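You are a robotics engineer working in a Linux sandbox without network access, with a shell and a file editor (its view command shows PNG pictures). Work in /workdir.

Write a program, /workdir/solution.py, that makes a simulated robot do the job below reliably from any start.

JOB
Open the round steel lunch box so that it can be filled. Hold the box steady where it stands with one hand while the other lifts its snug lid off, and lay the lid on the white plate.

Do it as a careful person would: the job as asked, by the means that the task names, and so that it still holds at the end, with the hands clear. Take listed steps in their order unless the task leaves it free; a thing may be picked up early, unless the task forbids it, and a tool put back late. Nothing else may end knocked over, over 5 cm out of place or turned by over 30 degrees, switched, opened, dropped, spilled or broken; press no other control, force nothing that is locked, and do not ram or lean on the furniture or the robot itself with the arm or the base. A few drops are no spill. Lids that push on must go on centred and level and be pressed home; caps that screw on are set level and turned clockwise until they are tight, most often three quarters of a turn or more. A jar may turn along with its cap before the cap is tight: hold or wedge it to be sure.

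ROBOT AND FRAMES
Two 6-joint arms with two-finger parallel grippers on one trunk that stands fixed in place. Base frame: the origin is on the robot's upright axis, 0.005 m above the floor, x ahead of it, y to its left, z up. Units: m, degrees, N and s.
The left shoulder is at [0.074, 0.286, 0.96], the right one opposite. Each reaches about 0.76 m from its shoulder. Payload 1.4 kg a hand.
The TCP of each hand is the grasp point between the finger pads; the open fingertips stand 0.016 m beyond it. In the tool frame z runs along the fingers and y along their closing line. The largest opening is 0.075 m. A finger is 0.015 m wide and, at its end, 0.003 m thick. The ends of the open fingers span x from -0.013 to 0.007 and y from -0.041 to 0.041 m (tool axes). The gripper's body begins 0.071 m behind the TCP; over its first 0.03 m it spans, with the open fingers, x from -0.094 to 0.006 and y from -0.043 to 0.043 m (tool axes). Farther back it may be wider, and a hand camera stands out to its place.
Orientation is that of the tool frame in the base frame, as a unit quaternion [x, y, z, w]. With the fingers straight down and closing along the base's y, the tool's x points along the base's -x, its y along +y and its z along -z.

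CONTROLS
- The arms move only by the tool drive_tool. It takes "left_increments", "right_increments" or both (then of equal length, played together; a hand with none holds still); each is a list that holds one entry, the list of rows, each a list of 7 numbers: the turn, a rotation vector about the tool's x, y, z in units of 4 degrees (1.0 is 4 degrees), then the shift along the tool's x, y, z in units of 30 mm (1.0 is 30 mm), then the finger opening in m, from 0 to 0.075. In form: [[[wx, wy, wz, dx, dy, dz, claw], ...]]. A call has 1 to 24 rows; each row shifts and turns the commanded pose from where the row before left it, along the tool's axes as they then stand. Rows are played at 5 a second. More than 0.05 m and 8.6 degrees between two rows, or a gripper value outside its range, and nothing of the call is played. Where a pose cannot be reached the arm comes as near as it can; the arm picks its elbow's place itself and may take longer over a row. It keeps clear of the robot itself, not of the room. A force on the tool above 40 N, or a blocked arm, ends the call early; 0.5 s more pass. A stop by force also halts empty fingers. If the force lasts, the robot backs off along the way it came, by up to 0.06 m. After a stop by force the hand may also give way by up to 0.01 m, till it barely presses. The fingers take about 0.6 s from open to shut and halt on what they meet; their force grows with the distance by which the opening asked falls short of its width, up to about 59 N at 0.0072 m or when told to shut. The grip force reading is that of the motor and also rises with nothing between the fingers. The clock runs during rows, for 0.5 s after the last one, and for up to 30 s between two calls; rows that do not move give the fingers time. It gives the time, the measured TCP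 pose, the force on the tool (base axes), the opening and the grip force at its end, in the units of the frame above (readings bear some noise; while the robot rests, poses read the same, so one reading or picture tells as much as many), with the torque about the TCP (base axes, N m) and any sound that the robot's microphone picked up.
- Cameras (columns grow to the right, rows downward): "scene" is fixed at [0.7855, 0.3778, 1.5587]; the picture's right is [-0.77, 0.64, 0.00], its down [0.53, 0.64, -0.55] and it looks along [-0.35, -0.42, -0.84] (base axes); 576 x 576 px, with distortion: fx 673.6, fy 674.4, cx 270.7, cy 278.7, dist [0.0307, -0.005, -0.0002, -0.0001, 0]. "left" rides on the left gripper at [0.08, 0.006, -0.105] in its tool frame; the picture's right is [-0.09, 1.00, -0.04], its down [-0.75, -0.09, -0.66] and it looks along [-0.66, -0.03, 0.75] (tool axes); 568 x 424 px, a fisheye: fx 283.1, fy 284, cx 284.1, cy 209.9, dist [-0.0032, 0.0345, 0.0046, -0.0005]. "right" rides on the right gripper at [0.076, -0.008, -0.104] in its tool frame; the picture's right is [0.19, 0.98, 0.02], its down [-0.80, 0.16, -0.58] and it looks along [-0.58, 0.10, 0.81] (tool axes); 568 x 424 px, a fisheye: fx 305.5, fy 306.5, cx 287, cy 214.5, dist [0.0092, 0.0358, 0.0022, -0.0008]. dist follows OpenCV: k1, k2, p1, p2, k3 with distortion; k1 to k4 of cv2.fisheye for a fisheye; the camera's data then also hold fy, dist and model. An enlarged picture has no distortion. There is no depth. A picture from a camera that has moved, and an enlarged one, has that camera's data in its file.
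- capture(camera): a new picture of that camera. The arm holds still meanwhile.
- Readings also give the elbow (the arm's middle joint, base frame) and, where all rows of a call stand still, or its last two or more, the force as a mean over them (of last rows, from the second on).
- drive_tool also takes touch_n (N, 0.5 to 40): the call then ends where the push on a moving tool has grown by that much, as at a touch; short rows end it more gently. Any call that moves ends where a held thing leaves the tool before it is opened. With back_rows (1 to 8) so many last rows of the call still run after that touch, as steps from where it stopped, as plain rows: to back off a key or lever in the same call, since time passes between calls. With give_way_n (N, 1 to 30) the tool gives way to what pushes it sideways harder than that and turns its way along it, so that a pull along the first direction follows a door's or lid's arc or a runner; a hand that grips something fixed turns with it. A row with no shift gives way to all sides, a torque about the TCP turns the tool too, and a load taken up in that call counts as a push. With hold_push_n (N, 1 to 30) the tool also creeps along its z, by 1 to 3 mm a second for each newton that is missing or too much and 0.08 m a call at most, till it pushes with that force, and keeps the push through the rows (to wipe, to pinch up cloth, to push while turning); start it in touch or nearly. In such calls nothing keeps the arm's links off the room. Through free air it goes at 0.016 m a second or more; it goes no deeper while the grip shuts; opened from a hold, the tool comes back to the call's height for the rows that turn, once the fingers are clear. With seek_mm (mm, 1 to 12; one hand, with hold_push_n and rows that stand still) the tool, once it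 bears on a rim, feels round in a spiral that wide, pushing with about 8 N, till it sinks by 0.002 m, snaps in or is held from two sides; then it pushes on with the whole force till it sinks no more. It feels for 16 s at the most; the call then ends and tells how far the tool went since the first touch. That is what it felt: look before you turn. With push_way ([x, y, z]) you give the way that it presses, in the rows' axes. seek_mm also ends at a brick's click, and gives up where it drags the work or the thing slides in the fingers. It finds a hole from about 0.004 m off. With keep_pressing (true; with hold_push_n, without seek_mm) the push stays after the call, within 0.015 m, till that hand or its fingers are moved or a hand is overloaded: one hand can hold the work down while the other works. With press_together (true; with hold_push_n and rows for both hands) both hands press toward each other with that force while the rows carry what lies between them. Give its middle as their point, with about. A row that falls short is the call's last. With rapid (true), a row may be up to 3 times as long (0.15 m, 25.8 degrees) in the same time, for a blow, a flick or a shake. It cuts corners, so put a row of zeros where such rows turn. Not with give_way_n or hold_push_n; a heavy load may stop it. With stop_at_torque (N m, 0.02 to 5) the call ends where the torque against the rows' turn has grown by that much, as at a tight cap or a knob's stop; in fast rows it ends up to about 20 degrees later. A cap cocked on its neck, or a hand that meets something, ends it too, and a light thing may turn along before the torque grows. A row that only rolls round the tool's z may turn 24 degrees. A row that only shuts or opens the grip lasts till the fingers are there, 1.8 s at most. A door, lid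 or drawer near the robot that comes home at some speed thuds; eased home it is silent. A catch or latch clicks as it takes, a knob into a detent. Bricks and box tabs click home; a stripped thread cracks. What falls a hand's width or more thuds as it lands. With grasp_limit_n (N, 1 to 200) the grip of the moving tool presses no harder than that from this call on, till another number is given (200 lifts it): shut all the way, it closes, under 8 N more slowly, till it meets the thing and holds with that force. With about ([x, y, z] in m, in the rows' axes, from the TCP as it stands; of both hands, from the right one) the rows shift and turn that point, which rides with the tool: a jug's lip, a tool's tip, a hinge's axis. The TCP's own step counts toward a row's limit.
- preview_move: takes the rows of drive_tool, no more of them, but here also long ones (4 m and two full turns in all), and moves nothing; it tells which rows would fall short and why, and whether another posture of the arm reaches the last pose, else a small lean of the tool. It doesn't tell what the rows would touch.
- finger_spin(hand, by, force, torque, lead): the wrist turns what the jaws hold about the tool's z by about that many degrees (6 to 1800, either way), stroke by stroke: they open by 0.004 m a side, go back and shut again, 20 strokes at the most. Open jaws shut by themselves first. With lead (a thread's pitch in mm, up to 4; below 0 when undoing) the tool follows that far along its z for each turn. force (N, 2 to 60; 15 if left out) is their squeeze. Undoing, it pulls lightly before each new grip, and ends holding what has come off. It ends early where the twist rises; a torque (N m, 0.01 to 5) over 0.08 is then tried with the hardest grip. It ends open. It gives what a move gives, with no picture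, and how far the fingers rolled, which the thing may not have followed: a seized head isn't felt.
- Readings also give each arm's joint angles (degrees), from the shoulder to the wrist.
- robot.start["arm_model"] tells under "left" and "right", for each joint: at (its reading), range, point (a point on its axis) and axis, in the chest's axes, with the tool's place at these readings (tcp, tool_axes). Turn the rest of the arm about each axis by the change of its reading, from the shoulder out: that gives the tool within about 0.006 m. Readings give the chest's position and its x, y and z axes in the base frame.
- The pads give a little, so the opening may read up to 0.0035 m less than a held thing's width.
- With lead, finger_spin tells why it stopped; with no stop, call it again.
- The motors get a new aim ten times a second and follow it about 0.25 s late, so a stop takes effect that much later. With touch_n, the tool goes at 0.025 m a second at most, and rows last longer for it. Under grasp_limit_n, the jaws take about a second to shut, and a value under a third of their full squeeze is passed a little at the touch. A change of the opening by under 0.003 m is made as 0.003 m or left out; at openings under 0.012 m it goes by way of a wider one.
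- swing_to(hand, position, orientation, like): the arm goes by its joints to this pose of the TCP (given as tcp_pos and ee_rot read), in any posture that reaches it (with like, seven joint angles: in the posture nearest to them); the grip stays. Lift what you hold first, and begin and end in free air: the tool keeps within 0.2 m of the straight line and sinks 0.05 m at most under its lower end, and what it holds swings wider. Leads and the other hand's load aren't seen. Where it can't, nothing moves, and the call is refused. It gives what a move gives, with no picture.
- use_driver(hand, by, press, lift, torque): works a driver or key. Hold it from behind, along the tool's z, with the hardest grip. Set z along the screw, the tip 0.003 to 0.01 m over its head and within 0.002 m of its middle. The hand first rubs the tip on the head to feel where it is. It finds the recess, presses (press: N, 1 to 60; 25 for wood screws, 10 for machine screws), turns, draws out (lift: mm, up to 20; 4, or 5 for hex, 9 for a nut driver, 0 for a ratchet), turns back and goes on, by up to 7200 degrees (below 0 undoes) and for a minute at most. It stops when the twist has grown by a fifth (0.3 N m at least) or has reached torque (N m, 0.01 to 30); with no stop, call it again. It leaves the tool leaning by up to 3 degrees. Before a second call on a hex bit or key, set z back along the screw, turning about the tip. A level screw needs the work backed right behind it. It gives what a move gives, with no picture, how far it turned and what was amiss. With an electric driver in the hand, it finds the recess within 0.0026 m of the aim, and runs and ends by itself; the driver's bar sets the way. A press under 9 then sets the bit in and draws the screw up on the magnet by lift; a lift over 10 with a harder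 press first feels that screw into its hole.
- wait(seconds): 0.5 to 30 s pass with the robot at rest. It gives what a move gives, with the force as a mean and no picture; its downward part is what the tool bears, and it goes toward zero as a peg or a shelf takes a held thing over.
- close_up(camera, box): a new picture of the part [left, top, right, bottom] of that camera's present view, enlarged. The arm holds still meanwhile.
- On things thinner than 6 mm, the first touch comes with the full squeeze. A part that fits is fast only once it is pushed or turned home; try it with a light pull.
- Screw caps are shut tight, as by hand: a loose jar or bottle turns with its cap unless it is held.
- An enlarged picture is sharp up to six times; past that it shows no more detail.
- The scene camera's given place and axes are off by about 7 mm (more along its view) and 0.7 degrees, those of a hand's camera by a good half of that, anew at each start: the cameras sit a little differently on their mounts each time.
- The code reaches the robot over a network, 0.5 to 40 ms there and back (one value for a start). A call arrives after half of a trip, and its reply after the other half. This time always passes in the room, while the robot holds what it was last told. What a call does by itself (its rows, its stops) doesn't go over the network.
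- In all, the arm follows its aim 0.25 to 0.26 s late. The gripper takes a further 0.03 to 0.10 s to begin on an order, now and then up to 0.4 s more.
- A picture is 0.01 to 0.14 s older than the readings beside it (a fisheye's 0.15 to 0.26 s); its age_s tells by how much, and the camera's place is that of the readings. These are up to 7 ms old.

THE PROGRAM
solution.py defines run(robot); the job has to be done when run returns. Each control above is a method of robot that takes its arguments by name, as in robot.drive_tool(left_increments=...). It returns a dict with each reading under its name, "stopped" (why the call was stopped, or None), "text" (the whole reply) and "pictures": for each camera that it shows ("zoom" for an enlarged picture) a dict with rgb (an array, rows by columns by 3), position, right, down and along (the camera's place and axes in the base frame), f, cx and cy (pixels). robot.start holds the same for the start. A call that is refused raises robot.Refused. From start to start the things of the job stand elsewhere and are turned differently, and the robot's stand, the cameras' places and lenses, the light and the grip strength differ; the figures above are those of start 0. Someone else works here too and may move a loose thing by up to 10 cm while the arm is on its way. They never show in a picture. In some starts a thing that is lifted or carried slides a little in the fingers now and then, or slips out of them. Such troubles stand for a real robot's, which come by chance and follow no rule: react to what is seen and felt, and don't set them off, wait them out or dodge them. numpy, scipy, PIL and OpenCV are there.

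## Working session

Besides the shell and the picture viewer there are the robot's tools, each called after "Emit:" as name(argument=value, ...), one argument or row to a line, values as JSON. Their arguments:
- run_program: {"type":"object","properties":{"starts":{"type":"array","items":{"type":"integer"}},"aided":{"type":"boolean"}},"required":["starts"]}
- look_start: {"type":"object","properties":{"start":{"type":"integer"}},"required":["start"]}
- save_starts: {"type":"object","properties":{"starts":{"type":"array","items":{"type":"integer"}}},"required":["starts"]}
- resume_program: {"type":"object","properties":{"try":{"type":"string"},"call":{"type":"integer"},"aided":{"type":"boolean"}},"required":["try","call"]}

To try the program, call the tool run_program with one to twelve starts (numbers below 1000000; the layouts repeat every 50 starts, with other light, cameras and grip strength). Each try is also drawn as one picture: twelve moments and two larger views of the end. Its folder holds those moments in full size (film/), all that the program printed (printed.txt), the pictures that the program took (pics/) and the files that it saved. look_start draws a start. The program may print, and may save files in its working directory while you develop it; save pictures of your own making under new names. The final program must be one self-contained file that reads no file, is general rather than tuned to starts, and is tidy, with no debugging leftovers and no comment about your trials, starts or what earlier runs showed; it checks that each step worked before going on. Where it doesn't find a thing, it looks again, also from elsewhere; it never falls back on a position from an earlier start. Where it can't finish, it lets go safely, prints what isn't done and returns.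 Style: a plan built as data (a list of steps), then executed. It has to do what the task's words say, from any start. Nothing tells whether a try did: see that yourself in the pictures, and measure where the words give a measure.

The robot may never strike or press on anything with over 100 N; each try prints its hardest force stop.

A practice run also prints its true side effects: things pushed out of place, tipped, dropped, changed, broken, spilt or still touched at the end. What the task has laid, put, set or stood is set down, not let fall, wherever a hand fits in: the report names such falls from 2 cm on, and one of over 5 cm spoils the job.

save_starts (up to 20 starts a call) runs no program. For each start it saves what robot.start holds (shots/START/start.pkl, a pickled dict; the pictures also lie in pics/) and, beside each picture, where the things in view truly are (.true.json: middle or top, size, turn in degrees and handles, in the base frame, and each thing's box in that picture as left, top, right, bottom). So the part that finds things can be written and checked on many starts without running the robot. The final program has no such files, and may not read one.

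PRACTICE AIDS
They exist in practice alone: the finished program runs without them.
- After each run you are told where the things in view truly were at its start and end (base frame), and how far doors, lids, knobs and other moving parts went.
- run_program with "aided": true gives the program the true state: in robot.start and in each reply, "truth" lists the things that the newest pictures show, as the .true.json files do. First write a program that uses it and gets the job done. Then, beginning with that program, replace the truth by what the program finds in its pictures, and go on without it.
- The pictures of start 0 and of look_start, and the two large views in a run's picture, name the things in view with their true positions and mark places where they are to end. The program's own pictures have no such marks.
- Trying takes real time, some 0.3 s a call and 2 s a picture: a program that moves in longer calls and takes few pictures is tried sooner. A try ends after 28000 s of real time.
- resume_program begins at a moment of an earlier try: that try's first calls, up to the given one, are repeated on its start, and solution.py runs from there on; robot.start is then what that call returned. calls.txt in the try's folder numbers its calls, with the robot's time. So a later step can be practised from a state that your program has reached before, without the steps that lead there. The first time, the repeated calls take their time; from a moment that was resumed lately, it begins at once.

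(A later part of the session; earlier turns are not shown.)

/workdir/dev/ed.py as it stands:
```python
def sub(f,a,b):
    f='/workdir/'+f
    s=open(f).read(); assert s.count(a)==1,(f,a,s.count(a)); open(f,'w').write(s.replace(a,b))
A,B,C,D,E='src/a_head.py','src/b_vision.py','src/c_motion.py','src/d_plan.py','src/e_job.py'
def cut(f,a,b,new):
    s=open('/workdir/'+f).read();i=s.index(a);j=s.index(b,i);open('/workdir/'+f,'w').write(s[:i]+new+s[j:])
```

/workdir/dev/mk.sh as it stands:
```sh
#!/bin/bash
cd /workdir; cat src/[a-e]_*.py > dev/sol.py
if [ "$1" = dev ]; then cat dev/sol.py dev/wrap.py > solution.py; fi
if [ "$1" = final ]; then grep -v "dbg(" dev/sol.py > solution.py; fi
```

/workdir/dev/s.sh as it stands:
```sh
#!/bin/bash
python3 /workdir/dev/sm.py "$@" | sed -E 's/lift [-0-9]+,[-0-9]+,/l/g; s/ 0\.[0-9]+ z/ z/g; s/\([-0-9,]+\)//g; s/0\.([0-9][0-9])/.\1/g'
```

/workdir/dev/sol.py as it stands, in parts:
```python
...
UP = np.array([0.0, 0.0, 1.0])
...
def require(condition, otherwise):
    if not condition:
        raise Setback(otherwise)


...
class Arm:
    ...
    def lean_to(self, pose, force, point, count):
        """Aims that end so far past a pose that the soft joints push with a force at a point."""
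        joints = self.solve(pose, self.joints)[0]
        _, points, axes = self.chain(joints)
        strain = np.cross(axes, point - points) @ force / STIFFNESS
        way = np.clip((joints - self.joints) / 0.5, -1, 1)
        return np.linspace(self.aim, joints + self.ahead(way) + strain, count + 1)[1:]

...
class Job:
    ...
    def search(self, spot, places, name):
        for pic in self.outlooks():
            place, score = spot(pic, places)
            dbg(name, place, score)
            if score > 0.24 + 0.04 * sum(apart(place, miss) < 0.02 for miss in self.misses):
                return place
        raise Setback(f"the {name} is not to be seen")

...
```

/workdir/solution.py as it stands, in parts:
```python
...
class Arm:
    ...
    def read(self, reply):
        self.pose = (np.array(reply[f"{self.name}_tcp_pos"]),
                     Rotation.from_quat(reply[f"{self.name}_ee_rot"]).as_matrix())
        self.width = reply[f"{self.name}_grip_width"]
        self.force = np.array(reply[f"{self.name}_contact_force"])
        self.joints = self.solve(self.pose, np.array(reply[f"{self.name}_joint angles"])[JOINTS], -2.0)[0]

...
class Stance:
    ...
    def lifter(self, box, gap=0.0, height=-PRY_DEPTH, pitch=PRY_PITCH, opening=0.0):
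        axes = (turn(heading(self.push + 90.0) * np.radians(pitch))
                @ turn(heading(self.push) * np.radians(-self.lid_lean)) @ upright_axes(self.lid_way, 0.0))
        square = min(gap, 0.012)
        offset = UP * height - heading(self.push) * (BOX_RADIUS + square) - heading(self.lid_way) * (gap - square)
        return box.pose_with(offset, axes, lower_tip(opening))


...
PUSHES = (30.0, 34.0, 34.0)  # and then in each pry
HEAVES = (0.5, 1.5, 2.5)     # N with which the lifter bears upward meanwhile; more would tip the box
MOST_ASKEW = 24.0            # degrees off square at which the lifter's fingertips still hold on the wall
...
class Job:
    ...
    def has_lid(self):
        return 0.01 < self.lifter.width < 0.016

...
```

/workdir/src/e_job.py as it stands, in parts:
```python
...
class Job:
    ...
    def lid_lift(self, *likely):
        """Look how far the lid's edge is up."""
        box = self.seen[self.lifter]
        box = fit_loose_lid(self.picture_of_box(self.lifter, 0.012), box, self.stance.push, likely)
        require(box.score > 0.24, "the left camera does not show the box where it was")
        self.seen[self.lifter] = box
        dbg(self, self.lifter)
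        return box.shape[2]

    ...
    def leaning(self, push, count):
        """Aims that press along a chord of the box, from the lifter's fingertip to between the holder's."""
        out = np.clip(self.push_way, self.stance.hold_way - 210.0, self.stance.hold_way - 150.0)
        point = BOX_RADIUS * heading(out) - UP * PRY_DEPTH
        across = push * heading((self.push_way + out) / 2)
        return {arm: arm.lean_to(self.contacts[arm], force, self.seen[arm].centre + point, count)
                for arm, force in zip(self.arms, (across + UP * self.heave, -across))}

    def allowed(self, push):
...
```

View /workdir/dev/m1.png

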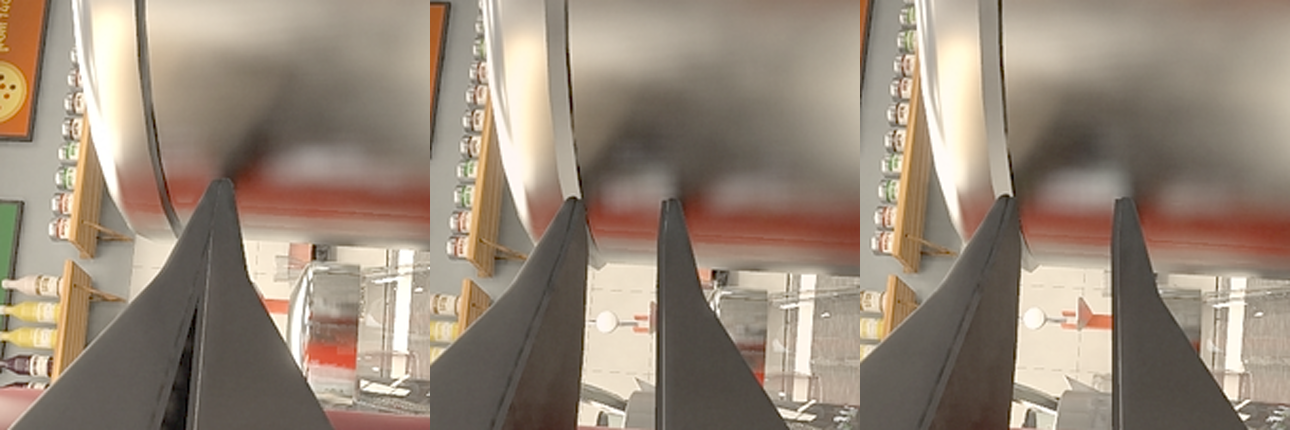

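```bash
cd /workdir && cat > dev/t26.py <<'EOF'
import glob,re,os,sys
import numpy as np
P=[];S=[];SL=[]
for d in sorted(sum((glob.glob(f'runs/{int(n):03d}_start*') for n in sys.argv[1:]),[])):
    tag='';sl=[];
    if not os.path.exists(d+'/trace.txt'): continue
    for l in open(d+'/trace.txt'):
        w=l.split()
        if l[0].isdigit(): tag=w[1];continue
        if w[:2]==['fit','loose']:
            (P if tag.startswith('pry') else S).append((float(w[-1]),d[5:].replace('_start','s'),w[-3]))
        if w[0]=='slant' and tag.startswith(('spread','hold')): sl.append((tag[0],int(w[1])))
    SL.append((d[5:],sl))
print(sorted(P)[:8],len(P));print(sorted(S)[:8])
for d,sl in SL:
    v=[s for t,s in sl]
    if sum(t=='s' for t,s in sl)>1 or (len(v)>1 and np.diff(v).max()>2): print(d,' '.join(t+str(s) for t,s in sl))
EOF
python3 dev/t26.py 50 51 54 55 56; python3 dev/t22.py 50 51 54 55 56 | cut -c1-260
```

```text
[(0.24, '056s611', '1,-2,8'), (0.35, '050s305', '6,-2,-0'), (0.35, '054s411', '-1,6,-1'), (0.4, '051s322', '-0,-4,8'), (0.4, '054s355', '3,-4,4'), (0.4, '055s461', '3,-4,8'), (0.41, '051s322', '0,-0,2'), (0.41, '054s361', '-0,-1,4')] 64
[(0.33, '050s305', '0,2,4'), (0.33, '050s305', '3,3,2'), (0.33, '055s461', '3,-3,12'), (0.34, '054s355', '-0,-2,14'), (0.34, '054s455', '1,4,12'), (0.34, '054s455', '5,4,3'), (0.35, '050s305', '6,-1,1'), (0.35, '051s322', '-3,-2,10')]
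050_start303 h-19 h0 h1
051_start320 h-1 s-5 s-6
051_start321 h-2 h3 s7
051_start322 h-1 s-6 s-8 s-10
054_start411 h2 h1 s-7 s-25
054_start455 h0 s-6 s-9 s-9 s-11
055_start126 h0 h1 s-1 s-3
055_start405 h-2 h-1 s-7 s-9 s-10
056_start611 h0 s-3 s-7 s7 h10
56 pries; 50 popped at first
z p N slip p2 tiprise rz
[[-14.3  -4.   16.   -5.4  -4.1  -3.   -5. ]
 [-12.5  -3.7  19.   -2.6  -3.7  -1.7  -2. ]
 [-10.4  -3.4  22.   -0.7  -3.   -0.7   0. ]
 [ -8.4  -2.4  26.    0.2  -1.8   0.4   1. ]
 [ -7.8  -2.1  27.    0.9   0.1   1.2   6. ]]
050s305 -9.2 -3.4 23 22/34 | dz3 rz0 w12.0 z-14.4 p-2.7 | dz-2 rz-5 w17.0 zNone pNone
050s305 -12.3 -2.4 21 17/36 | dz5 rz0 w15.4 z-17.8 p-3.2 | POP dz5 rz4 w20.2 z-22.4 p-2.1
051s322 -13.4 -3.2 19 3/47 | dz5 rz0 w16.8 z-17.1 p-2.6 | dz5 rz0 w20.7 z-21.0 p-2.8 | POP dz7 rz2 w25.7 z-22.0 p-0.8
054s455 -9.2 -3.1 22 22/40 | dz1 rz0 w12.5 z-16.2 p-2.1 | dz0 rz-1 w16.8 z-20.2 p-1.3 | POP dz2 rz-1 w20.9 z-20.8 p-1.4 | dz2 rz-1 w25.1 zNone pNone
055s405 -9.6 -3.3 18 20/34 | dz0 rz0 w12.7 z-15.6 p-2.5 | POP dz1 rz0 w17.8 z-18.5 p-2.6 | dz2 rz0 w21.8 zNone pNone
056s611 -9.7 -3.7 22 20/41 | dz4 rz0 w13.4 z-12.6 p-3.3 | dz3 rz1 w16.9 z-16.3 p-3.0 | dz19 rz1 w22.0 z-8.3 p-5.9
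```

```bash
cd /workdir && python3 - <<'EOF'
import sys
sys.path.insert(0,'/workdir/dev')
from ed import *
sub(E, """        return {arm: arm.lean_to(self.contacts[arm], force, self.seen[arm].centre + point, count)
                for arm, force in zip(self.arms, (across + UP * self.heave, -across))}
""", """        forces = across + UP * self.heave, -across - UP * 2 * self.heave
        return {arm: arm.lean_to(self.contacts[arm], force, self.seen[arm].centre + point, count)
                for arm, force in zip(self.arms, forces)}
""")
sub(E, 'require(box.score > 0.24, "the left camera', 'require(box.score > 0.28, "the left camera')
EOF
sed -n '/def leaning/,/def allowed/p' src/e_job.py
```

```text
    def leaning(self, push, count):
        """Aims that press along a chord of the box, from the lifter's fingertip to between the holder's."""
        out = np.clip(self.push_way, self.stance.hold_way - 210.0, self.stance.hold_way - 150.0)
        point = BOX_RADIUS * heading(out) - UP * PRY_DEPTH
        across = push * heading((self.push_way + out) / 2)
        forces = across + UP * self.heave, -across - UP * 2 * self.heave
        return {arm: arm.lean_to(self.contacts[arm], force, self.seen[arm].centre + point, count)
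                for arm, force in zip(self.arms, forces)}

    def allowed(self, push):
```

```bash
cd /workdir && bash dev/mk.sh dev && python3 -c "import ast;ast.parse(open('/workdir/solution.py').read());print('ok')"
```

```text
ok
```

Emit:
run_program(
  starts=[611,455,322,305],
)

```text
start 611: the program ran to its end; ended at 393 s after 531 calls; force stops 0; side effects: none; picture: runs/057_start611/film.png
truly, at the start (base frame, m): steel lunch box middle [0.717, -0.053, 0.799], turned 0.0 degrees; snack plate middle [0.614, 0.139, 0.759], turned -4.0 degrees
truly, at the end (base frame, m): steel lunch box middle [0.72, -0.045, 0.799], turned -8.0 degrees; snack plate middle [0.614, 0.139, 0.759], turned -4.0 degrees; lunch box lid middle [0.613, 0.137, 0.761], turned 8.0 degrees
Could not pry the lid loose: the lid has not come up
Could not pry the lid loose: the lid has not come up
Could not pry the lid loose: the lid has not come up
Could not pry the lid loose: the lid has not come up
Done: the box is open and its lid lies on the plate.

start 455: the program ran to its end; ended at 101 s after 127 calls; force stops 0; side effects: none; picture: runs/057_start455/film.png
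truly, at the start (base frame, m): steel lunch box middle [0.705, -0.054, 0.805], turned 76.0 degrees; snack plate middle [0.565, 0.212, 0.764], turned 2.0 degrees
truly, at the end (base frame, m): steel lunch box middle [0.704, -0.053, 0.805], turned 75.0 degrees; snack plate middle [0.565, 0.212, 0.764], turned 2.0 degrees; lunch box lid middle [0.562, 0.209, 0.766], turned 84.0 degrees
Done: the box is open and its lid lies on the plate.

start 322: the program ran to its end; ended at 96 s after 123 calls; force stops 0; side effects: none; picture: runs/057_start322/film.png
truly, at the start (base frame, m): steel lunch box middle [0.688, -0.039, 0.791], turned 80.0 degrees; snack plate middle [0.506, 0.218, 0.75], turned 4.0 degrees; nozzle cap middle [0.726, 0.071, 0.928], turned -60.0 degrees; lunch box lid middle [0.688, -0.039, 0.849], turned 80.0 degrees
truly, at the end (base frame, m): steel lunch box middle [0.692, -0.038, 0.791], turned 92.0 degrees; snack plate middle [0.506, 0.218, 0.75], turned 4.0 degrees; lunch box lid middle [0.507, 0.221, 0.752], turned 93.0 degrees; nozzle cap middle [0.726, 0.071, 0.928], turned -59.0 degrees
Done: the box is open and its lid lies on the plate.

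start 305: the program ran to its end; ended at 106 s after 135 calls; force stops 0; side effects: none; picture: runs/057_start305/film.png
truly, at the start (base frame, m): steel lunch box middle [0.705, -0.054, 0.805], turned 76.0 degrees; snack plate middle [0.565, 0.212, 0.764], turned 2.0 degrees
truly, at the end (base frame, m): steel lunch box middle [0.706, -0.053, 0.805], turned 73.0 degrees; snack plate middle [0.565, 0.212, 0.764], turned 2.0 degrees; lunch box lid middle [0.564, 0.211, 0.766], turned 94.0 degrees
Done: the box is open and its lid lies on the plate.
```

```bash
cd /workdir && python3 dev/t26.py 57; python3 dev/t22.py 57 | cut -c1-260; dev/s.sh 57
```

```text
[(0.4, '057s611', '0,-1,2'), (0.41, '057s322', '-0,-4,9'), (0.41, '057s611', '-0,-0,2'), (0.42, '057s611', '-2,-1,6'), (0.42, '057s611', '0,-1,2'), (0.42, '057s611', '1,-1,2'), (0.42, '057s611', '1,-1,3'), (0.43, '057s305', '-1,-1,5')] 18
[(0.35, '057s305', '-2,-1,11'), (0.36, '057s322', '-5,-3,10'), (0.38, '057s611', '0,-4,11'), (0.4, '057s455', '5,-0,10')]
057_start611 h0 s-5 s-6 s-8 h0 h-3 s-6 s-8 s-10 h5 s2 s1 s0 h8 h6 s4 s2 s0 h-2 h-5 s-8 s-7 s-8
8 pries; 3 popped at first
z p N slip p2 tiprise rz
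[[-10.1  -4.   17.   -3.2  -3.1  -1.   -1. ]
 [-10.1  -3.8  17.8  -2.7  -3.   -0.9  -1. ]
 [-10.   -2.8  21.   -0.6  -2.4  -0.9  -1. ]
 [ -9.8  -2.7  22.6   0.8  -2.4   0.6  -1. ]
 [ -9.7  -2.7  23.    1.1  -2.4   1.   -1. ]]
057s611 -8.5 -2.0 21 23/37 | dz0 rz-2 w12.1 z-14.7 p-2.0 | dz1 rz-2 w15.4 z-17.9 p-1.8 | dz0 rz-3 w19.4 z-22.1 p-2.2
057s611 -10.1 -3.5 19 22/39 | dz5 rz1 w12.8 z-14.3 p-3.4 | dz3 rz-2 w16.5 z-18.8 p-2.8 | dz3 rz-2 w20.5 z-22.5 p-2.4
057s611 -8.2 -3.1 17 15/42 | dz4 rz0 w12.3 z-12.2 p-3.1 | dz4 rz-1 w15.8 z-15.8 p-3.0 | dz4 rz-2 w18.9 z-18.8 p-3.4
057s611 -9.2 -2.9 20 17/41 | dz4 rz-2 w12.1 z-12.0 p-3.9 | dz4 rz-3 w16.5 z-16.5 p-3.6 | dz3 rz-3 w20.9 z-20.9 p-3.9
057s611 -11.8 -2.5 21 15/44 | dz6 rz-1 w15.4 z-15.6 p-4.1 | dz6 rz-3 w18.5 z-18.5 p-3.6 | POP dz7 rz-3 w23.8 z-20.8 p-4.0
305: -72/-54/0/70 H-10.0 N10/13 K21/37 H-10.1 N17/24 K21/36 N17/25 l5 z-10.7 | S r58 z-14.1 l11 z9.6 L.38 P.72 L.55 P.59 L.44 onpl.00/.44 min .41
322: -74/-56/0/72 H-10.1 N12/13 K7/44 H-10.0 N21/25 K6/44 N16/24 l9 z-8.9 | S r55 z-8.4 l10 z9.3 L.40 P.74 L.51 P.49 L.41 onpl.00/.41 min .42
455: -68/-50/0/70 H-9.4 N12/13 K23/37 H-9.7 N23/26 K23/36 N17/24 l3 z-12.9 | S r58 z-7.7 l10 z10.8 L.35 P.61 L.52 P.54 L.40 onpl.00/.40 min .42
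611: -70/-52/0/66 H-8.4 N13/13 K23/38 H-8.5 N21/24 K23/37 N12/20 l-1 z-14.7 N13/20 l-1 z-17.9 N18/19 l-1 z-22.1 -70/-52/0/66 H-10.0 N13/13 K22/39 H-10.0 N18/23 K21/39 H-10.1 N19/19 K22/39 N17/23 l-0 z-14.3 N14/19 l-0 z-18.8 N12/19 l-1 z-22.5 -70/-52/0/68 H-7.8 N9/13 K15/43 H-8.2 N17/23 K15/42 N17/23 l2 z-12.2 N17/21 l2 z-15.8 N18/20 l2 z-18.8 -70/-52/0/68 H-8.7 N12/13 K16/41 H-8.6 N20/23 K16/41 H-9.2 N20/23 K17/41 N16/22 l2 z-12.0 N12/21 l2 z-16.5 N15/20 l3 z-20.9 -70/-52/0/66 H-11.6 N13/13 K14/45 H-11.6 N15/22 K14/44 H-11.8 N21/22 K15/44 N17/22 l2 z-15.6 N16/21 l2 z-18.5 N13/19 l6 z-20.8 | S r55 z-11.9 l11 z11.5 L.44 P.52 L.50 P.45 L.47 onpl.00/.47 min .37
```

```bash
cd /workdir && bash dev/mk.sh dev && cat >> solution.py <<'EOF'
PUSHES=(15.0,15.0,15.0,15.0,15.0)
HEAVES=(0.5,2.0,3.5,5.0,6.5)
ROUNDS=1
PLAN=PLAN[:9]
EOF
```

```text
(no output)
```

Emit:
run_program(
  starts=[611,455,322,305,405,601,609,126],
  aided=true,
)

```text
start 611: the program ran to its end; ended at 92 s after 101 calls; force stops 0; side effects: none; picture: runs/058_start611/film.png
truly, at the start (base frame, m): steel lunch box middle [0.717, -0.053, 0.799], turned 0.0 degrees; snack plate middle [0.614, 0.139, 0.759], turned -4.0 degrees
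truly, at the end (base frame, m): steel lunch box middle [0.718, -0.054, 0.799], turned -3.0 degrees; snack plate middle [0.614, 0.139, 0.759], turned -4.0 degrees
Could not hold the box fast: it does not stand squarely between the hands
Not done: the lid has not been seen lying on the plate. It was last taken to be fast on the box.

start 455: the program ran to its end; ended at 70 s after 83 calls; force stops 1, the hardest at 62 N; side effects: tiffin tipped; tiffin was pushed out of place; picture: runs/058_start455/film.png
truly, at the start (base frame, m): steel lunch box middle [0.705, -0.054, 0.805], turned 76.0 degrees; snack plate middle [0.565, 0.212, 0.764], turned 2.0 degrees
truly, at the end (base frame, m): steel lunch box middle [0.691, -0.022, 0.81], turned 11.0 degrees; snack plate middle [0.565, 0.212, 0.764], turned 2.0 degrees
  [stop] 73 spread/press stopped in row 10 (right hand): the force on the tool passed its limit at 62 N (the readin
Could not pry the lid loose: stopped in row 10 (right hand): the force on the tool passed its limit at 62 N (the readings are from after the stop); the commanded pose is now the measured one
Not done: the lid has not been seen lying on the plate. It was last taken to be fast on the box.

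start 322: the program ran to its end; ended at 55 s after 63 calls; force stops 0; side effects: tiffin is still touched; picture: runs/058_start322/film.png
truly, at the start (base frame, m): steel lunch box middle [0.688, -0.039, 0.791], turned 80.0 degrees; snack plate middle [0.506, 0.218, 0.75], turned 4.0 degrees; nozzle cap middle [0.726, 0.071, 0.928], turned -60.0 degrees; lunch box lid middle [0.688, -0.039, 0.849], turned 80.0 degrees
truly, at the end (base frame, m): steel lunch box middle [0.693, -0.042, 0.791], turned 93.0 degrees; snack plate middle [0.506, 0.218, 0.75], turned 4.0 degrees; lunch box lid middle [0.696, -0.042, 0.85], turned 89.0 degrees; ketchup bottle middle [0.726, 0.071, 0.821], turned -60.0 degrees; nozzle cap middle [0.726, 0.071, 0.928], turned -60.0 degrees; jar cap middle [0.813, 0.026, 0.814], turned -178.0 degrees; oregano jar middle [0.813, 0.026, 0.772], turned -178.0 degrees; fork middle [0.894, 0.096, 0.825], turned 154.0 degrees; spoon middle [0.922, 0.056, 0.825], turned -85.0 degrees; cutlery holder middle [0.92, 0.084, 0.798], turned 15.0 degrees; spoon middle [0.942, 0.099, 0.825], turned 35.0 degrees; fan of folded napkins middle [1.001, 0.123, 0.801], turned 94.0 degrees; napkin holder middle [1.01, 0.101, 0.781], turned 94.0 degrees; fan of folded napkins middle [1.02, 0.078, 0.806], turned 94.0 degrees; water carafe middle [1.095, 0.107, 0.859], turned 178.0 degrees
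Done: the box is open and its lid lies on the plate.

start 305: the program ran to its end; ended at 54 s after 61 calls; force stops 0; side effects: tiffin is still touched; picture: runs/058_start305/film.png
truly, at the start (base frame, m): steel lunch box middle [0.705, -0.054, 0.805], turned 76.0 degrees; snack plate middle [0.565, 0.212, 0.764], turned 2.0 degrees
truly, at the end (base frame, m): steel lunch box middle [0.704, -0.054, 0.805], turned 75.0 degrees; snack plate middle [0.565, 0.212, 0.764], turned 2.0 degrees; lunch box lid middle [0.704, -0.054, 0.864], turned 77.0 degrees; ketchup bottle middle [0.762, 0.048, 0.835], turned -56.0 degrees; nozzle cap middle [0.762, 0.048, 0.942], turned -56.0 degrees; jar cap middle [0.893, 0.009, 0.828], turned -133.0 degrees; oregano jar middle [0.893, 0.009, 0.786], turned -133.0 degrees; chilli flakes jar middle [0.856, 0.136, 0.786], turned 53.0 degrees; spoon middle [0.958, 0.073, 0.838], turned -118.0 degrees; fork middle [0.956, 0.121, 0.838], turned 122.0 degrees; cutlery holder middle [0.971, 0.097, 0.812], turned -17.0 degrees; spoon middle [0.998, 0.099, 0.838], turned 3.0 degrees; fan of folded napkins middle [1.056, 0.104, 0.815], turned 92.0 degrees; napkin holder middle [1.065, 0.082, 0.795], turned 92.0 degrees; fan of folded napkins middle [1.074, 0.06, 0.82], turned 92.0 degrees
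Done: the box is open and its lid lies on the plate.

start 405: the program ran to its end; ended at 83 s after 96 calls; force stops 0; side effects: none; picture: runs/058_start405/film.png
truly, at the start (base frame, m): steel lunch box middle [0.705, -0.054, 0.805], turned 76.0 degrees; snack plate middle [0.565, 0.212, 0.764], turned 2.0 degrees
truly, at the end (base frame, m): steel lunch box middle [0.73, -0.015, 0.805], turned 95.0 degrees; snack plate middle [0.565, 0.212, 0.764], turned 2.0 degrees
Could not pry the lid loose: the box begins to tip
Not done: the lid has not been seen lying on the plate. It was last taken to be fast on the box.

start 601: the program ran to its end; ended at 56 s after 66 calls; force stops 0; side effects: tiffin is still touched; picture: runs/058_start601/film.png
truly, at the start (base frame, m): steel lunch box middle [0.646, -0.147, 0.794], turned 0.0 degrees; snack plate middle [0.557, 0.131, 0.753], turned -5.0 degrees; lunch box lid middle [0.646, -0.147, 0.852], turned 0.0 degrees
truly, at the end (base frame, m): steel lunch box middle [0.645, -0.148, 0.794], turned 1.0 degrees; snack plate middle [0.557, 0.131, 0.753], turned -5.0 degrees; lunch box lid middle [0.645, -0.148, 0.853], turned 1.0 degrees; ketchup bottle middle [0.762, -0.05, 0.824], turned 21.0 degrees; nozzle cap middle [0.762, -0.05, 0.931], turned 21.0 degrees; jar cap middle [0.818, -0.139, 0.818], turned 135.0 degrees; oregano jar middle [0.818, -0.139, 0.775], turned 135.0 degrees; fork middle [0.909, -0.025, 0.828], turned 154.0 degrees; jar cap middle [0.886, 0.05, 0.818], turned 122.0 degrees; chilli flakes jar middle [0.886, 0.05, 0.775], turned 122.0 degrees; spoon middle [0.936, -0.065, 0.828], turned -85.0 degrees; cutlery holder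 middle [0.934, -0.037, 0.802], turned 15.0 degrees; spoon middle [0.956, -0.022, 0.828], turned 35.0 degrees; fan of folded napkins middle [1.033, -0.034, 0.805], turned 85.0 degrees; napkin holder middle [1.039, -0.057, 0.784], turned 85.0 degrees; fan of folded napkins middle [1.045, -0.081, 0.81], turned 85.0 degrees
Done: the box is open and its lid lies on the plate.

start 609: the program ran to its end; ended at 50 s after 58 calls; force stops 0; side effects: tiffin is still touched; picture: runs/058_start609/film.png
truly, at the start (base frame, m): steel lunch box middle [0.665, 0.055, 0.803], turned 179.0 degrees; snack plate middle [0.555, 0.229, 0.762], turned 2.0 degrees; lunch box lid middle [0.665, 0.055, 0.861], turned 179.0 degrees
truly, at the end (base frame, m): steel lunch box middle [0.666, 0.055, 0.803], turned -180.0 degrees; snack plate middle [0.555, 0.229, 0.762], turned 2.0 degrees; lunch box lid middle [0.666, 0.055, 0.862], turned 180.0 degrees; ketchup bottle middle [0.77, 0.106, 0.833], turned -45.0 degrees; nozzle cap middle [0.77, 0.106, 0.94], turned -45.0 degrees; chilli flakes jar middle [0.832, 0.177, 0.784], turned 115.0 degrees; jar cap middle [0.899, -0.008, 0.826], turned -104.0 degrees; oregano jar middle [0.899, -0.008, 0.784], turned -104.0 degrees; spoon middle [0.937, 0.14, 0.837], turned -150.0 degrees; cutlery holder middle [0.961, 0.154, 0.81], turned -50.0 degrees; fork middle [0.961, 0.182, 0.837], turned 89.0 degrees; spoon middle [0.985, 0.141, 0.837], turned -30.0 degrees; fan of folded napkins middle [1.046, 0.12, 0.813], turned 92.0 degrees; napkin holder middle [1.055, 0.098, 0.793], turned 92.0 degrees; fan of folded napkins middle [1.064, 0.075, 0.818], turned 92.0 degrees
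Done: the box is open and its lid lies on the plate.

start 126: the program ran to its end; ended at 59 s after 74 calls; force stops 0; side effects: none; picture: runs/058_start126/film.png
truly, at the start (base frame, m): steel lunch box middle [0.662, 0.012, 0.796], turned 103.0 degrees; snack plate middle [0.573, 0.247, 0.755], turned 0.0 degrees
truly, at the end (base frame, m): steel lunch box middle [0.66, 0.014, 0.796], turned 101.0 degrees; snack plate middle [0.573, 0.247, 0.755], turned 0.0 degrees
Could not pry the lid loose: the box begins to tip
Not done: the lid has not been seen lying on the plate. It was last taken to be fast on the box.
```

```bash
cd /workdir && bash dev/mk.sh dev; python3 dev/t26.py 58 | tail -n +3; python3 dev/t22.py 58 | tail -n +8 | cut -c1-260; for s in 455 405 126; do echo $s; grep -A0 "spread/\|pry/lid" runs/058_start$s/trace.txt | cut -c1-170; done
```

```text
058_start126 h-1 h2 s-2 s45
058_start305 h0 s-4 s-5 s-8
058_start322 h1 s0 s-2
058_start405 h3 s-3 s-2 s97
058_start455 h0 s-5 s-6 s-5
058_start601 h0 s-2 s-3
058s126 -10.6 -3.0 12 20/18 | dz2 rz-1 w14.6 z-17.4 p-2.8 | dz31 rz-22 w18.3 zNone pNone
058s305 -7.9 -3.1 13 22/34 | dz1 rz-1 w11.0 z-13.6 p-2.1 | POP dz2 rz-2 w16.1 z-16.8 p-2.5 | dz3 rz-1 w20.0 zNone pNone
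058s405 -7.9 -3.2 9 22/37 | dz1 rz-1 w11.6 z-13.9 p-2.6 | dz0 rz-4 w15.2 z-17.4 p-2.1 | POP dz64 rz-41 w20.2 zNone pNone
058s455 -6.8 -3.3 10 23/37 | dz1 rz0 w9.9 z-12.8 p-3.4 | dz0 rz-2 w14.4 z-17.1 p-3.5 | dz1 rz-4 w17.5 z-20.4 p-3.8 | dz79 rz-53 w22.5 zNone pNone
455
55 spread/press t49 L 673,6,862 F 7,11,-7 w9.9 g0 | R 684,-97,850 F 7,-12,-0 w75.0 g0 
--
56 pry/lid_lift PIC 19 left box 705,-55,805 y76 t0 lid 705,-56,862 y76 t0
--
61 spread/press t52 L 674,7,861 F 1,11,-5 w14.4 g0 | R 684,-98,848 F -7,-13,5 w75.0 g0 
--
62 pry/lid_lift PIC 20 left box 705,-55,805 y76 t0 lid 706,-55,862 y76 t0
--
67 spread/press t56 L 675,7,862 F 3,10,-8 w17.5 g0 | R 684,-97,846 F 0,-12,6 w75.0 g0 
--
68 pry/lid_lift PIC 21 left box 706,-54,806 y76 t1 lid 707,-55,863 y76 t1
--
73 spread/press t60 L 661,-24,940 F 4,-1,-1 w22.5 g0 | R 651,-79,797 F 3,1,0 w75.0 g0 stopped in row 10 (right hand): the force on the tool passed its limit at 62 N (the 
405
74 spread/press t65 L 684,4,862 F 4,10,-4 w11.6 g0 | R 684,-97,846 F -6,-13,1 w75.0 g0 
--
75 pry/lid_lift PIC 22 left box 711,-58,805 y91 t0 lid 711,-58,863 y91 t0
--
80 spread/press t69 L 683,3,861 F -11,13,0 w15.2 g0 | R 682,-98,843 F 6,-12,4 w75.0 g0 
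--
81 pry/lid_lift PIC 23 left box 710,-58,805 y91 t0 lid 710,-59,863 y91 t0
--
86 spread/press t72 L 657,-49,925 F -1,0,-0 w20.2 g0 | R 618,-31,806 F 3,0,2 w75.0 g0 
126
58 spread/press t46 L 647,85,842 F 3,12,-5 w14.6 g0 | R 645,-32,829 F -0,-12,-1 w71.8 g5 
--
59 pry/lid_lift PIC 19 left box 663,14,796 y100 t0 lid 663,14,855 y100 t0
--
64 spread/press t50 L 643,72,871 F 3,9,-2 w18.3 g0 | R 637,-36,808 F -14,-14,0 w71.5 g4 
```

```bash
cd /workdir && python3 - <<'EOF'
import sys
sys.path.insert(0,'/workdir/dev')
from ed import *
sub(E, "-across - UP * 2 * self.heave", "-across - UP * 1.5 * self.heave")
sub(E, "# N with which the lifter bears upward meanwhile; more would tip the box", "# N with which the lifter bears up, as the holder bears down; more would tip the box")
EOF
bash dev/mk.sh dev && python3 -c "import ast;ast.parse(open('/workdir/solution.py').read());print('ok')"; tail -3 solution.py | cut -c1-100
```

```text
ok
    except Setback as e: print("FAILURE",e)
    except Exception: print(_tb.format_exc()[-700:])
    _pk.dump(_spy.log,open('log.pkl','wb'));_pk.dump(_J,open('j.pkl','wb'))
```

Emit:
run_program(
  starts=[611,613,614,615,616,617,618,619,620,621,622,605],
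)

```text
start 611: the program ran to its end; ended at 104 s after 129 calls; force stops 0; side effects: none; picture: runs/059_start611/film.png
truly, at the start (base frame, m): steel lunch box middle [0.717, -0.053, 0.799], turned 0.0 degrees; snack plate middle [0.614, 0.139, 0.759], turned -4.0 degrees
truly, at the end (base frame, m): steel lunch box middle [0.72, -0.053, 0.799], turned -3.0 degrees; snack plate middle [0.614, 0.139, 0.759], turned -4.0 degrees; lunch box lid middle [0.617, 0.137, 0.761], turned 7.0 degrees
Done: the box is open and its lid lies on the plate.

start 613: the program ran to its end; ended at 97 s after 135 calls; force stops 0; side effects: none; picture: runs/059_start613/film.png
truly, at the start (base frame, m): steel lunch box middle [0.622, -0.061, 0.8], turned -135.0 degrees; snack plate middle [0.528, 0.182, 0.76], turned 3.0 degrees; lunch box lid middle [0.622, -0.061, 0.859], turned -135.0 degrees
truly, at the end (base frame, m): steel lunch box middle [0.623, -0.06, 0.8], turned -134.0 degrees; snack plate middle [0.528, 0.182, 0.76], turned 3.0 degrees; lunch box lid middle [0.528, 0.183, 0.762], turned -113.0 degrees
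Done: the box is open and its lid lies on the plate.

start 614: the program ran to its end; ended at 96 s after 138 calls; force stops 0; side effects: none; picture: runs/059_start614/film.png
truly, at the start (base frame, m): steel lunch box middle [0.58, -0.152, 0.804], turned 103.0 degrees; snack plate middle [0.563, 0.105, 0.763], turned -7.0 degrees; lunch box lid middle [0.58, -0.152, 0.862], turned 103.0 degrees
truly, at the end (base frame, m): steel lunch box middle [0.579, -0.151, 0.804], turned 105.0 degrees; snack plate middle [0.563, 0.105, 0.763], turned -7.0 degrees; lunch box lid middle [0.564, 0.105, 0.765], turned 141.0 degrees
Done: the box is open and its lid lies on the plate.

start 615: the program ran to its end; ended at 103 s after 147 calls; force stops 0; side effects: none; picture: runs/059_start615/film.png
truly, at the start (base frame, m): steel lunch box middle [0.61, -0.019, 0.788], turned -18.0 degrees; snack plate middle [0.558, 0.171, 0.747], turned 1.0 degrees; lunch box lid middle [0.61, -0.019, 0.846], turned -18.0 degrees
truly, at the end (base frame, m): steel lunch box middle [0.609, -0.023, 0.788], turned -21.0 degrees; snack plate middle [0.558, 0.171, 0.747], turned 1.0 degrees; lunch box lid middle [0.555, 0.167, 0.749], turned 11.0 degrees
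Done: the box is open and its lid lies on the plate.

start 616: the program ran to its end; ended at 99 s after 145 calls; force stops 0; side effects: none; picture: runs/059_start616/film.png
truly, at the start (base frame, m): steel lunch box middle [0.507, 0.003, 0.803], turned 13.0 degrees; snack plate middle [0.491, 0.203, 0.763], turned 3.0 degrees; lunch box lid middle [0.507, 0.003, 0.861], turned 13.0 degrees; nozzle cap middle [0.732, 0.125, 0.94], turned 50.0 degrees
truly, at the end (base frame, m): steel lunch box middle [0.51, 0.005, 0.803], turned 12.0 degrees; snack plate middle [0.491, 0.203, 0.763], turned 3.0 degrees; lunch box lid middle [0.49, 0.203, 0.764], turned 37.0 degrees; nozzle cap middle [0.732, 0.125, 0.94], turned 50.0 degrees
Done: the box is open and its lid lies on the plate.

start 617: the program ran to its end; ended at 104 s after 143 calls; force stops 0; side effects: none; picture: runs/059_start617/film.png
truly, at the start (base frame, m): steel lunch box middle [0.601, 0.026, 0.792], turned 17.0 degrees; snack plate middle [0.506, 0.243, 0.752], turned 0.0 degrees; lunch box lid middle [0.601, 0.026, 0.851], turned 17.0 degrees
truly, at the end (base frame, m): steel lunch box middle [0.602, 0.024, 0.792], turned 13.0 degrees; snack plate middle [0.506, 0.243, 0.752], turned 0.0 degrees; lunch box lid middle [0.507, 0.24, 0.754], turned 42.0 degrees
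Done: the box is open and its lid lies on the plate.

start 618: the program ran to its end; ended at 101 s after 154 calls; force stops 0; side effects: none; picture: runs/059_start618/film.png
truly, at the start (base frame, m): steel lunch box middle [0.613, 0.069, 0.803], turned -3.0 degrees; snack plate middle [0.499, 0.242, 0.762], turned 2.0 degrees; lunch box lid middle [0.613, 0.069, 0.861], turned -3.0 degrees
truly, at the end (base frame, m): steel lunch box middle [0.614, 0.069, 0.803], turned -5.0 degrees; snack plate middle [0.498, 0.242, 0.762], turned 2.0 degrees; lunch box lid middle [0.496, 0.24, 0.764], turned 13.0 degrees
Done: the box is open and its lid lies on the plate.

start 619: the program ran to its end; ended at 115 s after 148 calls; force stops 0; side effects: none; picture: runs/059_start619/film.png
truly, at the start (base frame, m): steel lunch box middle [0.656, -0.114, 0.795], turned 134.0 degrees; snack plate middle [0.575, 0.103, 0.754], turned -6.0 degrees; lunch box lid middle [0.656, -0.114, 0.853], turned 134.0 degrees
truly, at the end (base frame, m): steel lunch box middle [0.658, -0.11, 0.795], turned 133.0 degrees; snack plate middle [0.575, 0.103, 0.754], turned -6.0 degrees; lunch box lid middle [0.575, 0.1, 0.756], turned 164.0 degrees
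Done: the box is open and its lid lies on the plate.

start 620: the program ran to its end; ended at 107 s after 144 calls; force stops 0; side effects: none; picture: runs/059_start620/film.png
truly, at the start (base frame, m): steel lunch box middle [0.675, 0.049, 0.794], turned 174.0 degrees; snack plate middle [0.548, 0.28, 0.754], turned 7.0 degrees; lunch box lid middle [0.675, 0.049, 0.852], turned 174.0 degrees
truly, at the end (base frame, m): steel lunch box middle [0.673, 0.049, 0.794], turned 176.0 degrees; snack plate middle [0.548, 0.28, 0.754], turned 7.0 degrees; lunch box lid middle [0.549, 0.278, 0.755], turned -155.0 degrees
Done: the box is open and its lid lies on the plate.

start 621: the program ran to its end; ended at 93 s after 136 calls; force stops 0; side effects: none; picture: runs/059_start621/film.png
truly, at the start (base frame, m): steel lunch box middle [0.576, -0.021, 0.789], turned 79.0 degrees; snack plate middle [0.585, 0.207, 0.748], turned -1.0 degrees; lunch box lid middle [0.576, -0.021, 0.847], turned 79.0 degrees
truly, at the end (base frame, m): steel lunch box middle [0.575, -0.022, 0.789], turned 72.0 degrees; snack plate middle [0.585, 0.207, 0.748], turned -1.0 degrees; lunch box lid middle [0.584, 0.208, 0.75], turned 112.0 degrees
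Done: the box is open and its lid lies on the plate.

start 622: the program ran to its end; ended at 102 s after 133 calls; force stops 0; side effects: none; picture: runs/059_start622/film.png
truly, at the start (base frame, m): steel lunch box middle [0.688, -0.039, 0.791], turned 80.0 degrees; snack plate middle [0.506, 0.218, 0.75], turned 4.0 degrees; lunch box lid middle [0.688, -0.039, 0.849], turned 80.0 degrees
truly, at the end (base frame, m): steel lunch box middle [0.692, -0.04, 0.791], turned 95.0 degrees; snack plate middle [0.506, 0.218, 0.75], turned 4.0 degrees; lunch box lid middle [0.505, 0.218, 0.752], turned 93.0 degrees
Done: the box is open and its lid lies on the plate.

start 605: the program ran to its end; ended at 93 s after 119 calls; force stops 0; side effects: none; picture: runs/059_start605/film.png
truly, at the start (base frame, m): steel lunch box middle [0.705, -0.054, 0.805], turned 76.0 degrees; snack plate middle [0.565, 0.212, 0.764], turned 2.0 degrees; lunch box lid middle [0.705, -0.054, 0.863], turned 76.0 degrees
truly, at the end (base frame, m): steel lunch box middle [0.706, -0.051, 0.805], turned 74.0 degrees; snack plate middle [0.565, 0.212, 0.764], turned 2.0 degrees; lunch box lid middle [0.561, 0.21, 0.766], turned 98.0 degrees
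Done: the box is open and its lid lies on the plate.
```

```bash
cd /workdir && dev/s.sh 59 | cut -c1-200; bash dev/mk.sh final && awk 'length>120' solution.py; grep -n "dbg\|open(\|pickle\|start [0-9]" solution.py; python3 -c "
import ast;ast.parse(open('/workdir/solution.py').read());print('ok')"; grep -n -B3 -A3 '^# ---' solution.py | head -60
```

```text
605: -72/-54/0/70 H-7.8 N13/13 K23/35 H-7.5 N20/25 K23/33 N17/25 l4 z-9.3 | S r57 z-8.3 l14 z11.4 L.36 P.72 L.57 P.33 L.37 onpl.00/.37 min .46
611: -70/-52/0/66 H-10.5 N13/13 K13/46 H-10.4 N18/23 K14/45 N16/23 l4 z-14.2 | S r55 z-13.1 l13 z10.1 L.44 P.52 L.48 P.45 L.47 onpl.00/.47 min .38
613: -86/-72/0/84 H-11.0 N13/13 K14/11 H-11.4 N25/30 K13/10 N21/29 l4 z-12.9 | S r55 z-9.3 l7 z6.0 L.46 P.71 L.54 P.36 L.51 onpl.00/.51 min .45
614: -90/-76/0/84 H-8.7 N11/13 K15/3 H-8.9 N23/30 K13/4 H-8.4 N22/30 K13/4 N22/30 l4 z-9.6 | S r56 z-9.9 l10 z10.0 L.49 P.70 L.56 P.52 L.38 onpl.00/.38 min .38
615: -88/-74/0/86 H-7.6 N10/13 K15/5 H-7.5 N25/30 K15/4 H-7.7 N25/30 K15/5 N24/30 l4 z-10.0 | S r55 z-10.1 l10 z9.4 L.54 P.74 L.56 P.61 L.49 onpl.00/.49 min .47
616: -90/-76/8/90 H-9.7 N11/13 K17/-6 H-9.7 N25/30 K16/-6 N25/30 l-0 z-14.2 N30/34 l3 z-16.5 N28/34 | S r56 z-7.6 l13 z12.2 L.47 P.74 L.45 P.51 L.47 onpl.00/.47 min .45
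617: -86/-72/0/84 H-8.4 N10/13 K16/9 H-8.6 N25/30 K15/8 N25/30 l5 z-9.4 | S r57 z-9.0 l3 z11.2 L.48 P.73 L.47 P.64 L.34 onpl.00/.34 min .43
618: -82/-68/0/84 H-8.7 N12/13 K16/14 H-8.3 N26/30 K17/12 H-8.7 N26/30 K17/12 N25/30 l-0 z-13.7 N26/31 l5 z-14.1 | S r57 z-8.2 l11 z9.9 L.46 P.71 L.50 P.44 L.36 onpl.00/.36 min .47
619: -78/-60/0/76 H-8.2 N13/13 K27/17 H-12.1 N14/13 K11/31 H-12.3 N27/29 K10/31 N15/26 l6 z-12.5 | S r58 z-8.9 l11 z9.5 L.48 P.76 L.55 P.50 L.43 onpl.00/.43 min .44
620: -80/-62/0/70 H-9.9 N11/13 K19/30 H-9.7 N19/24 K19/30 N18/24 l2 z-12.9 N19/24 | S r57 z-9.3 l11 z9.6 L.39 P.73 L.52 P.48 L.42 onpl.00/.42 min .46
621: -88/-74/0/88 H-9.5 N10/13 K17/-0 H-10.0 N24/30 K21/-5 H-9.7 N24/30 K22/-6 N24/30 l7 z-10.0 | S r55 z-7.7 l11 z10.9 GRIP10.9 GRIP10.9 L.47 P.71 L.52 P.56 L.30 onpl.00/.30 min .48
622: -72/-54/0/72 H-8.2 N11/13 K8/45 H-8.5 N18/25 K5/47 N18/24 l2 z-12.5 N15/24 | S r55 z-9.9 l12 z12.0 L.34 P.67 L.48 P.51 L.46 onpl.00/.46 min .42
ok
86-    return max(np.linalg.norm(pose[0] - other[0]), 0.057 * np.linalg.norm(rotvec_of(pose[1] @ other[1].T)))
87-
88-
89:# ------------------------------------------------------------------ pictures
90-
91-def project(pic, points):
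92-    """Pixels of base-frame points."""
--
421-    return places[total.argmax()] if total.max() > 0.55 else last
422-
423-
424:# ---------------------------------------------------------------------- arms
425-
426-JOINTS = [0, 1, 3, 4, 5, 6]
427-STICKY = [1, 2]
--
678-            arm.camera_error = arm.camera_error + tips.centre - TIP
679-
680-
681:# ------------------------------------------------------------ where hands go
682-
683-HOLD_PITCH, HOLD_DEPTH = 20.0, 0.010    # holding hand: degrees down, m under the rim
684-PRY_PITCH, PRY_DEPTH = -3.0, 0.009      # lid hand while it pries
--
803-    return max(((position - [back, 0.0, 0.0], axes) for back in (0.0, 0.015, 0.03, 0.045)), key=least_room)
804-
805-
806:# ------------------------------------------------------------------- the job
807-
808-SHUT, LOOSE, SLID = ON_BOX = "fast on the box", "loose on the box", "off centre on the box"
809-HELD, LAID, LOST = OFF_BOX = "in the left hand", "on the plate", "not on the plate"
```

```bash
cd /workdir && python3 - <<'EOF'
import glob,re,os
import numpy as np
H=[];F=[]
for d in sorted(glob.glob('runs/0[3-5]*_start*')):
    if not os.path.exists(d+'/trace.txt'): continue
    ws=[]
    for l in open(d+'/trace.txt'):
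        w=l.split()
        if l[0].isdigit() and w[1] in('take_off','carry','lower') and 'PIC' not in l:
            x=float(re.search(r' w([\d.]+)',l).group(1))
            if x<22: ws.append(x)
    if ws: H.append((min(ws),max(ws),d[5:]))
H.sort();print(H[:16]);print(sorted(H,key=lambda h:-h[1])[:6],len(H))
EOF
```

```text
[(0.0, 10.9, '054_start455'), (0.0, 12.1, '041_start206'), (10.8, 10.8, '051_start321'), (10.9, 10.9, '059_start621'), (11.0, 11.0, '054_start361'), (11.2, 11.2, '036_start153'), (11.2, 11.2, '042_start11024'), (11.2, 11.4, '059_start616'), (11.2, 11.6, '054_start422'), (11.2, 11.6, '059_start614'), (11.3, 11.3, '035_start27'), (11.3, 11.3, '043_start7018'), (11.3, 11.3, '047_start7018'), (11.3, 11.3, '051_start313'), (11.3, 11.6, '032_start9'), (11.4, 11.4, '033_start12')]
[(13.2, 13.2, '041_start203'), (13.0, 13.0, '035_start23'), (12.8, 12.8, '050_start310'), (12.7, 12.7, '049_start9020'), (12.2, 12.6, '054_start370'), (12.4, 12.6, '057_start305')] 135
```

```bash
cd /workdir && python3 - <<'EOF'
import sys
sys.path.insert(0,'/workdir/dev')
from ed import *
sub(E, "return 0.01 < self.lifter.width < 0.016", "return 0.008 < self.lifter.width < 0.016")
EOF
bash dev/mk.sh final && python3 -c "
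import ast;ast.parse(open('/workdir/solution.py').read());print('ok')" && grep -c dbg solution.py; cp solution.py dev/final_v1.py; md5sum solution.py
```

```text
ok
0
e485ec5a184ced26a51b3e43fe91d78f  solution.py
```

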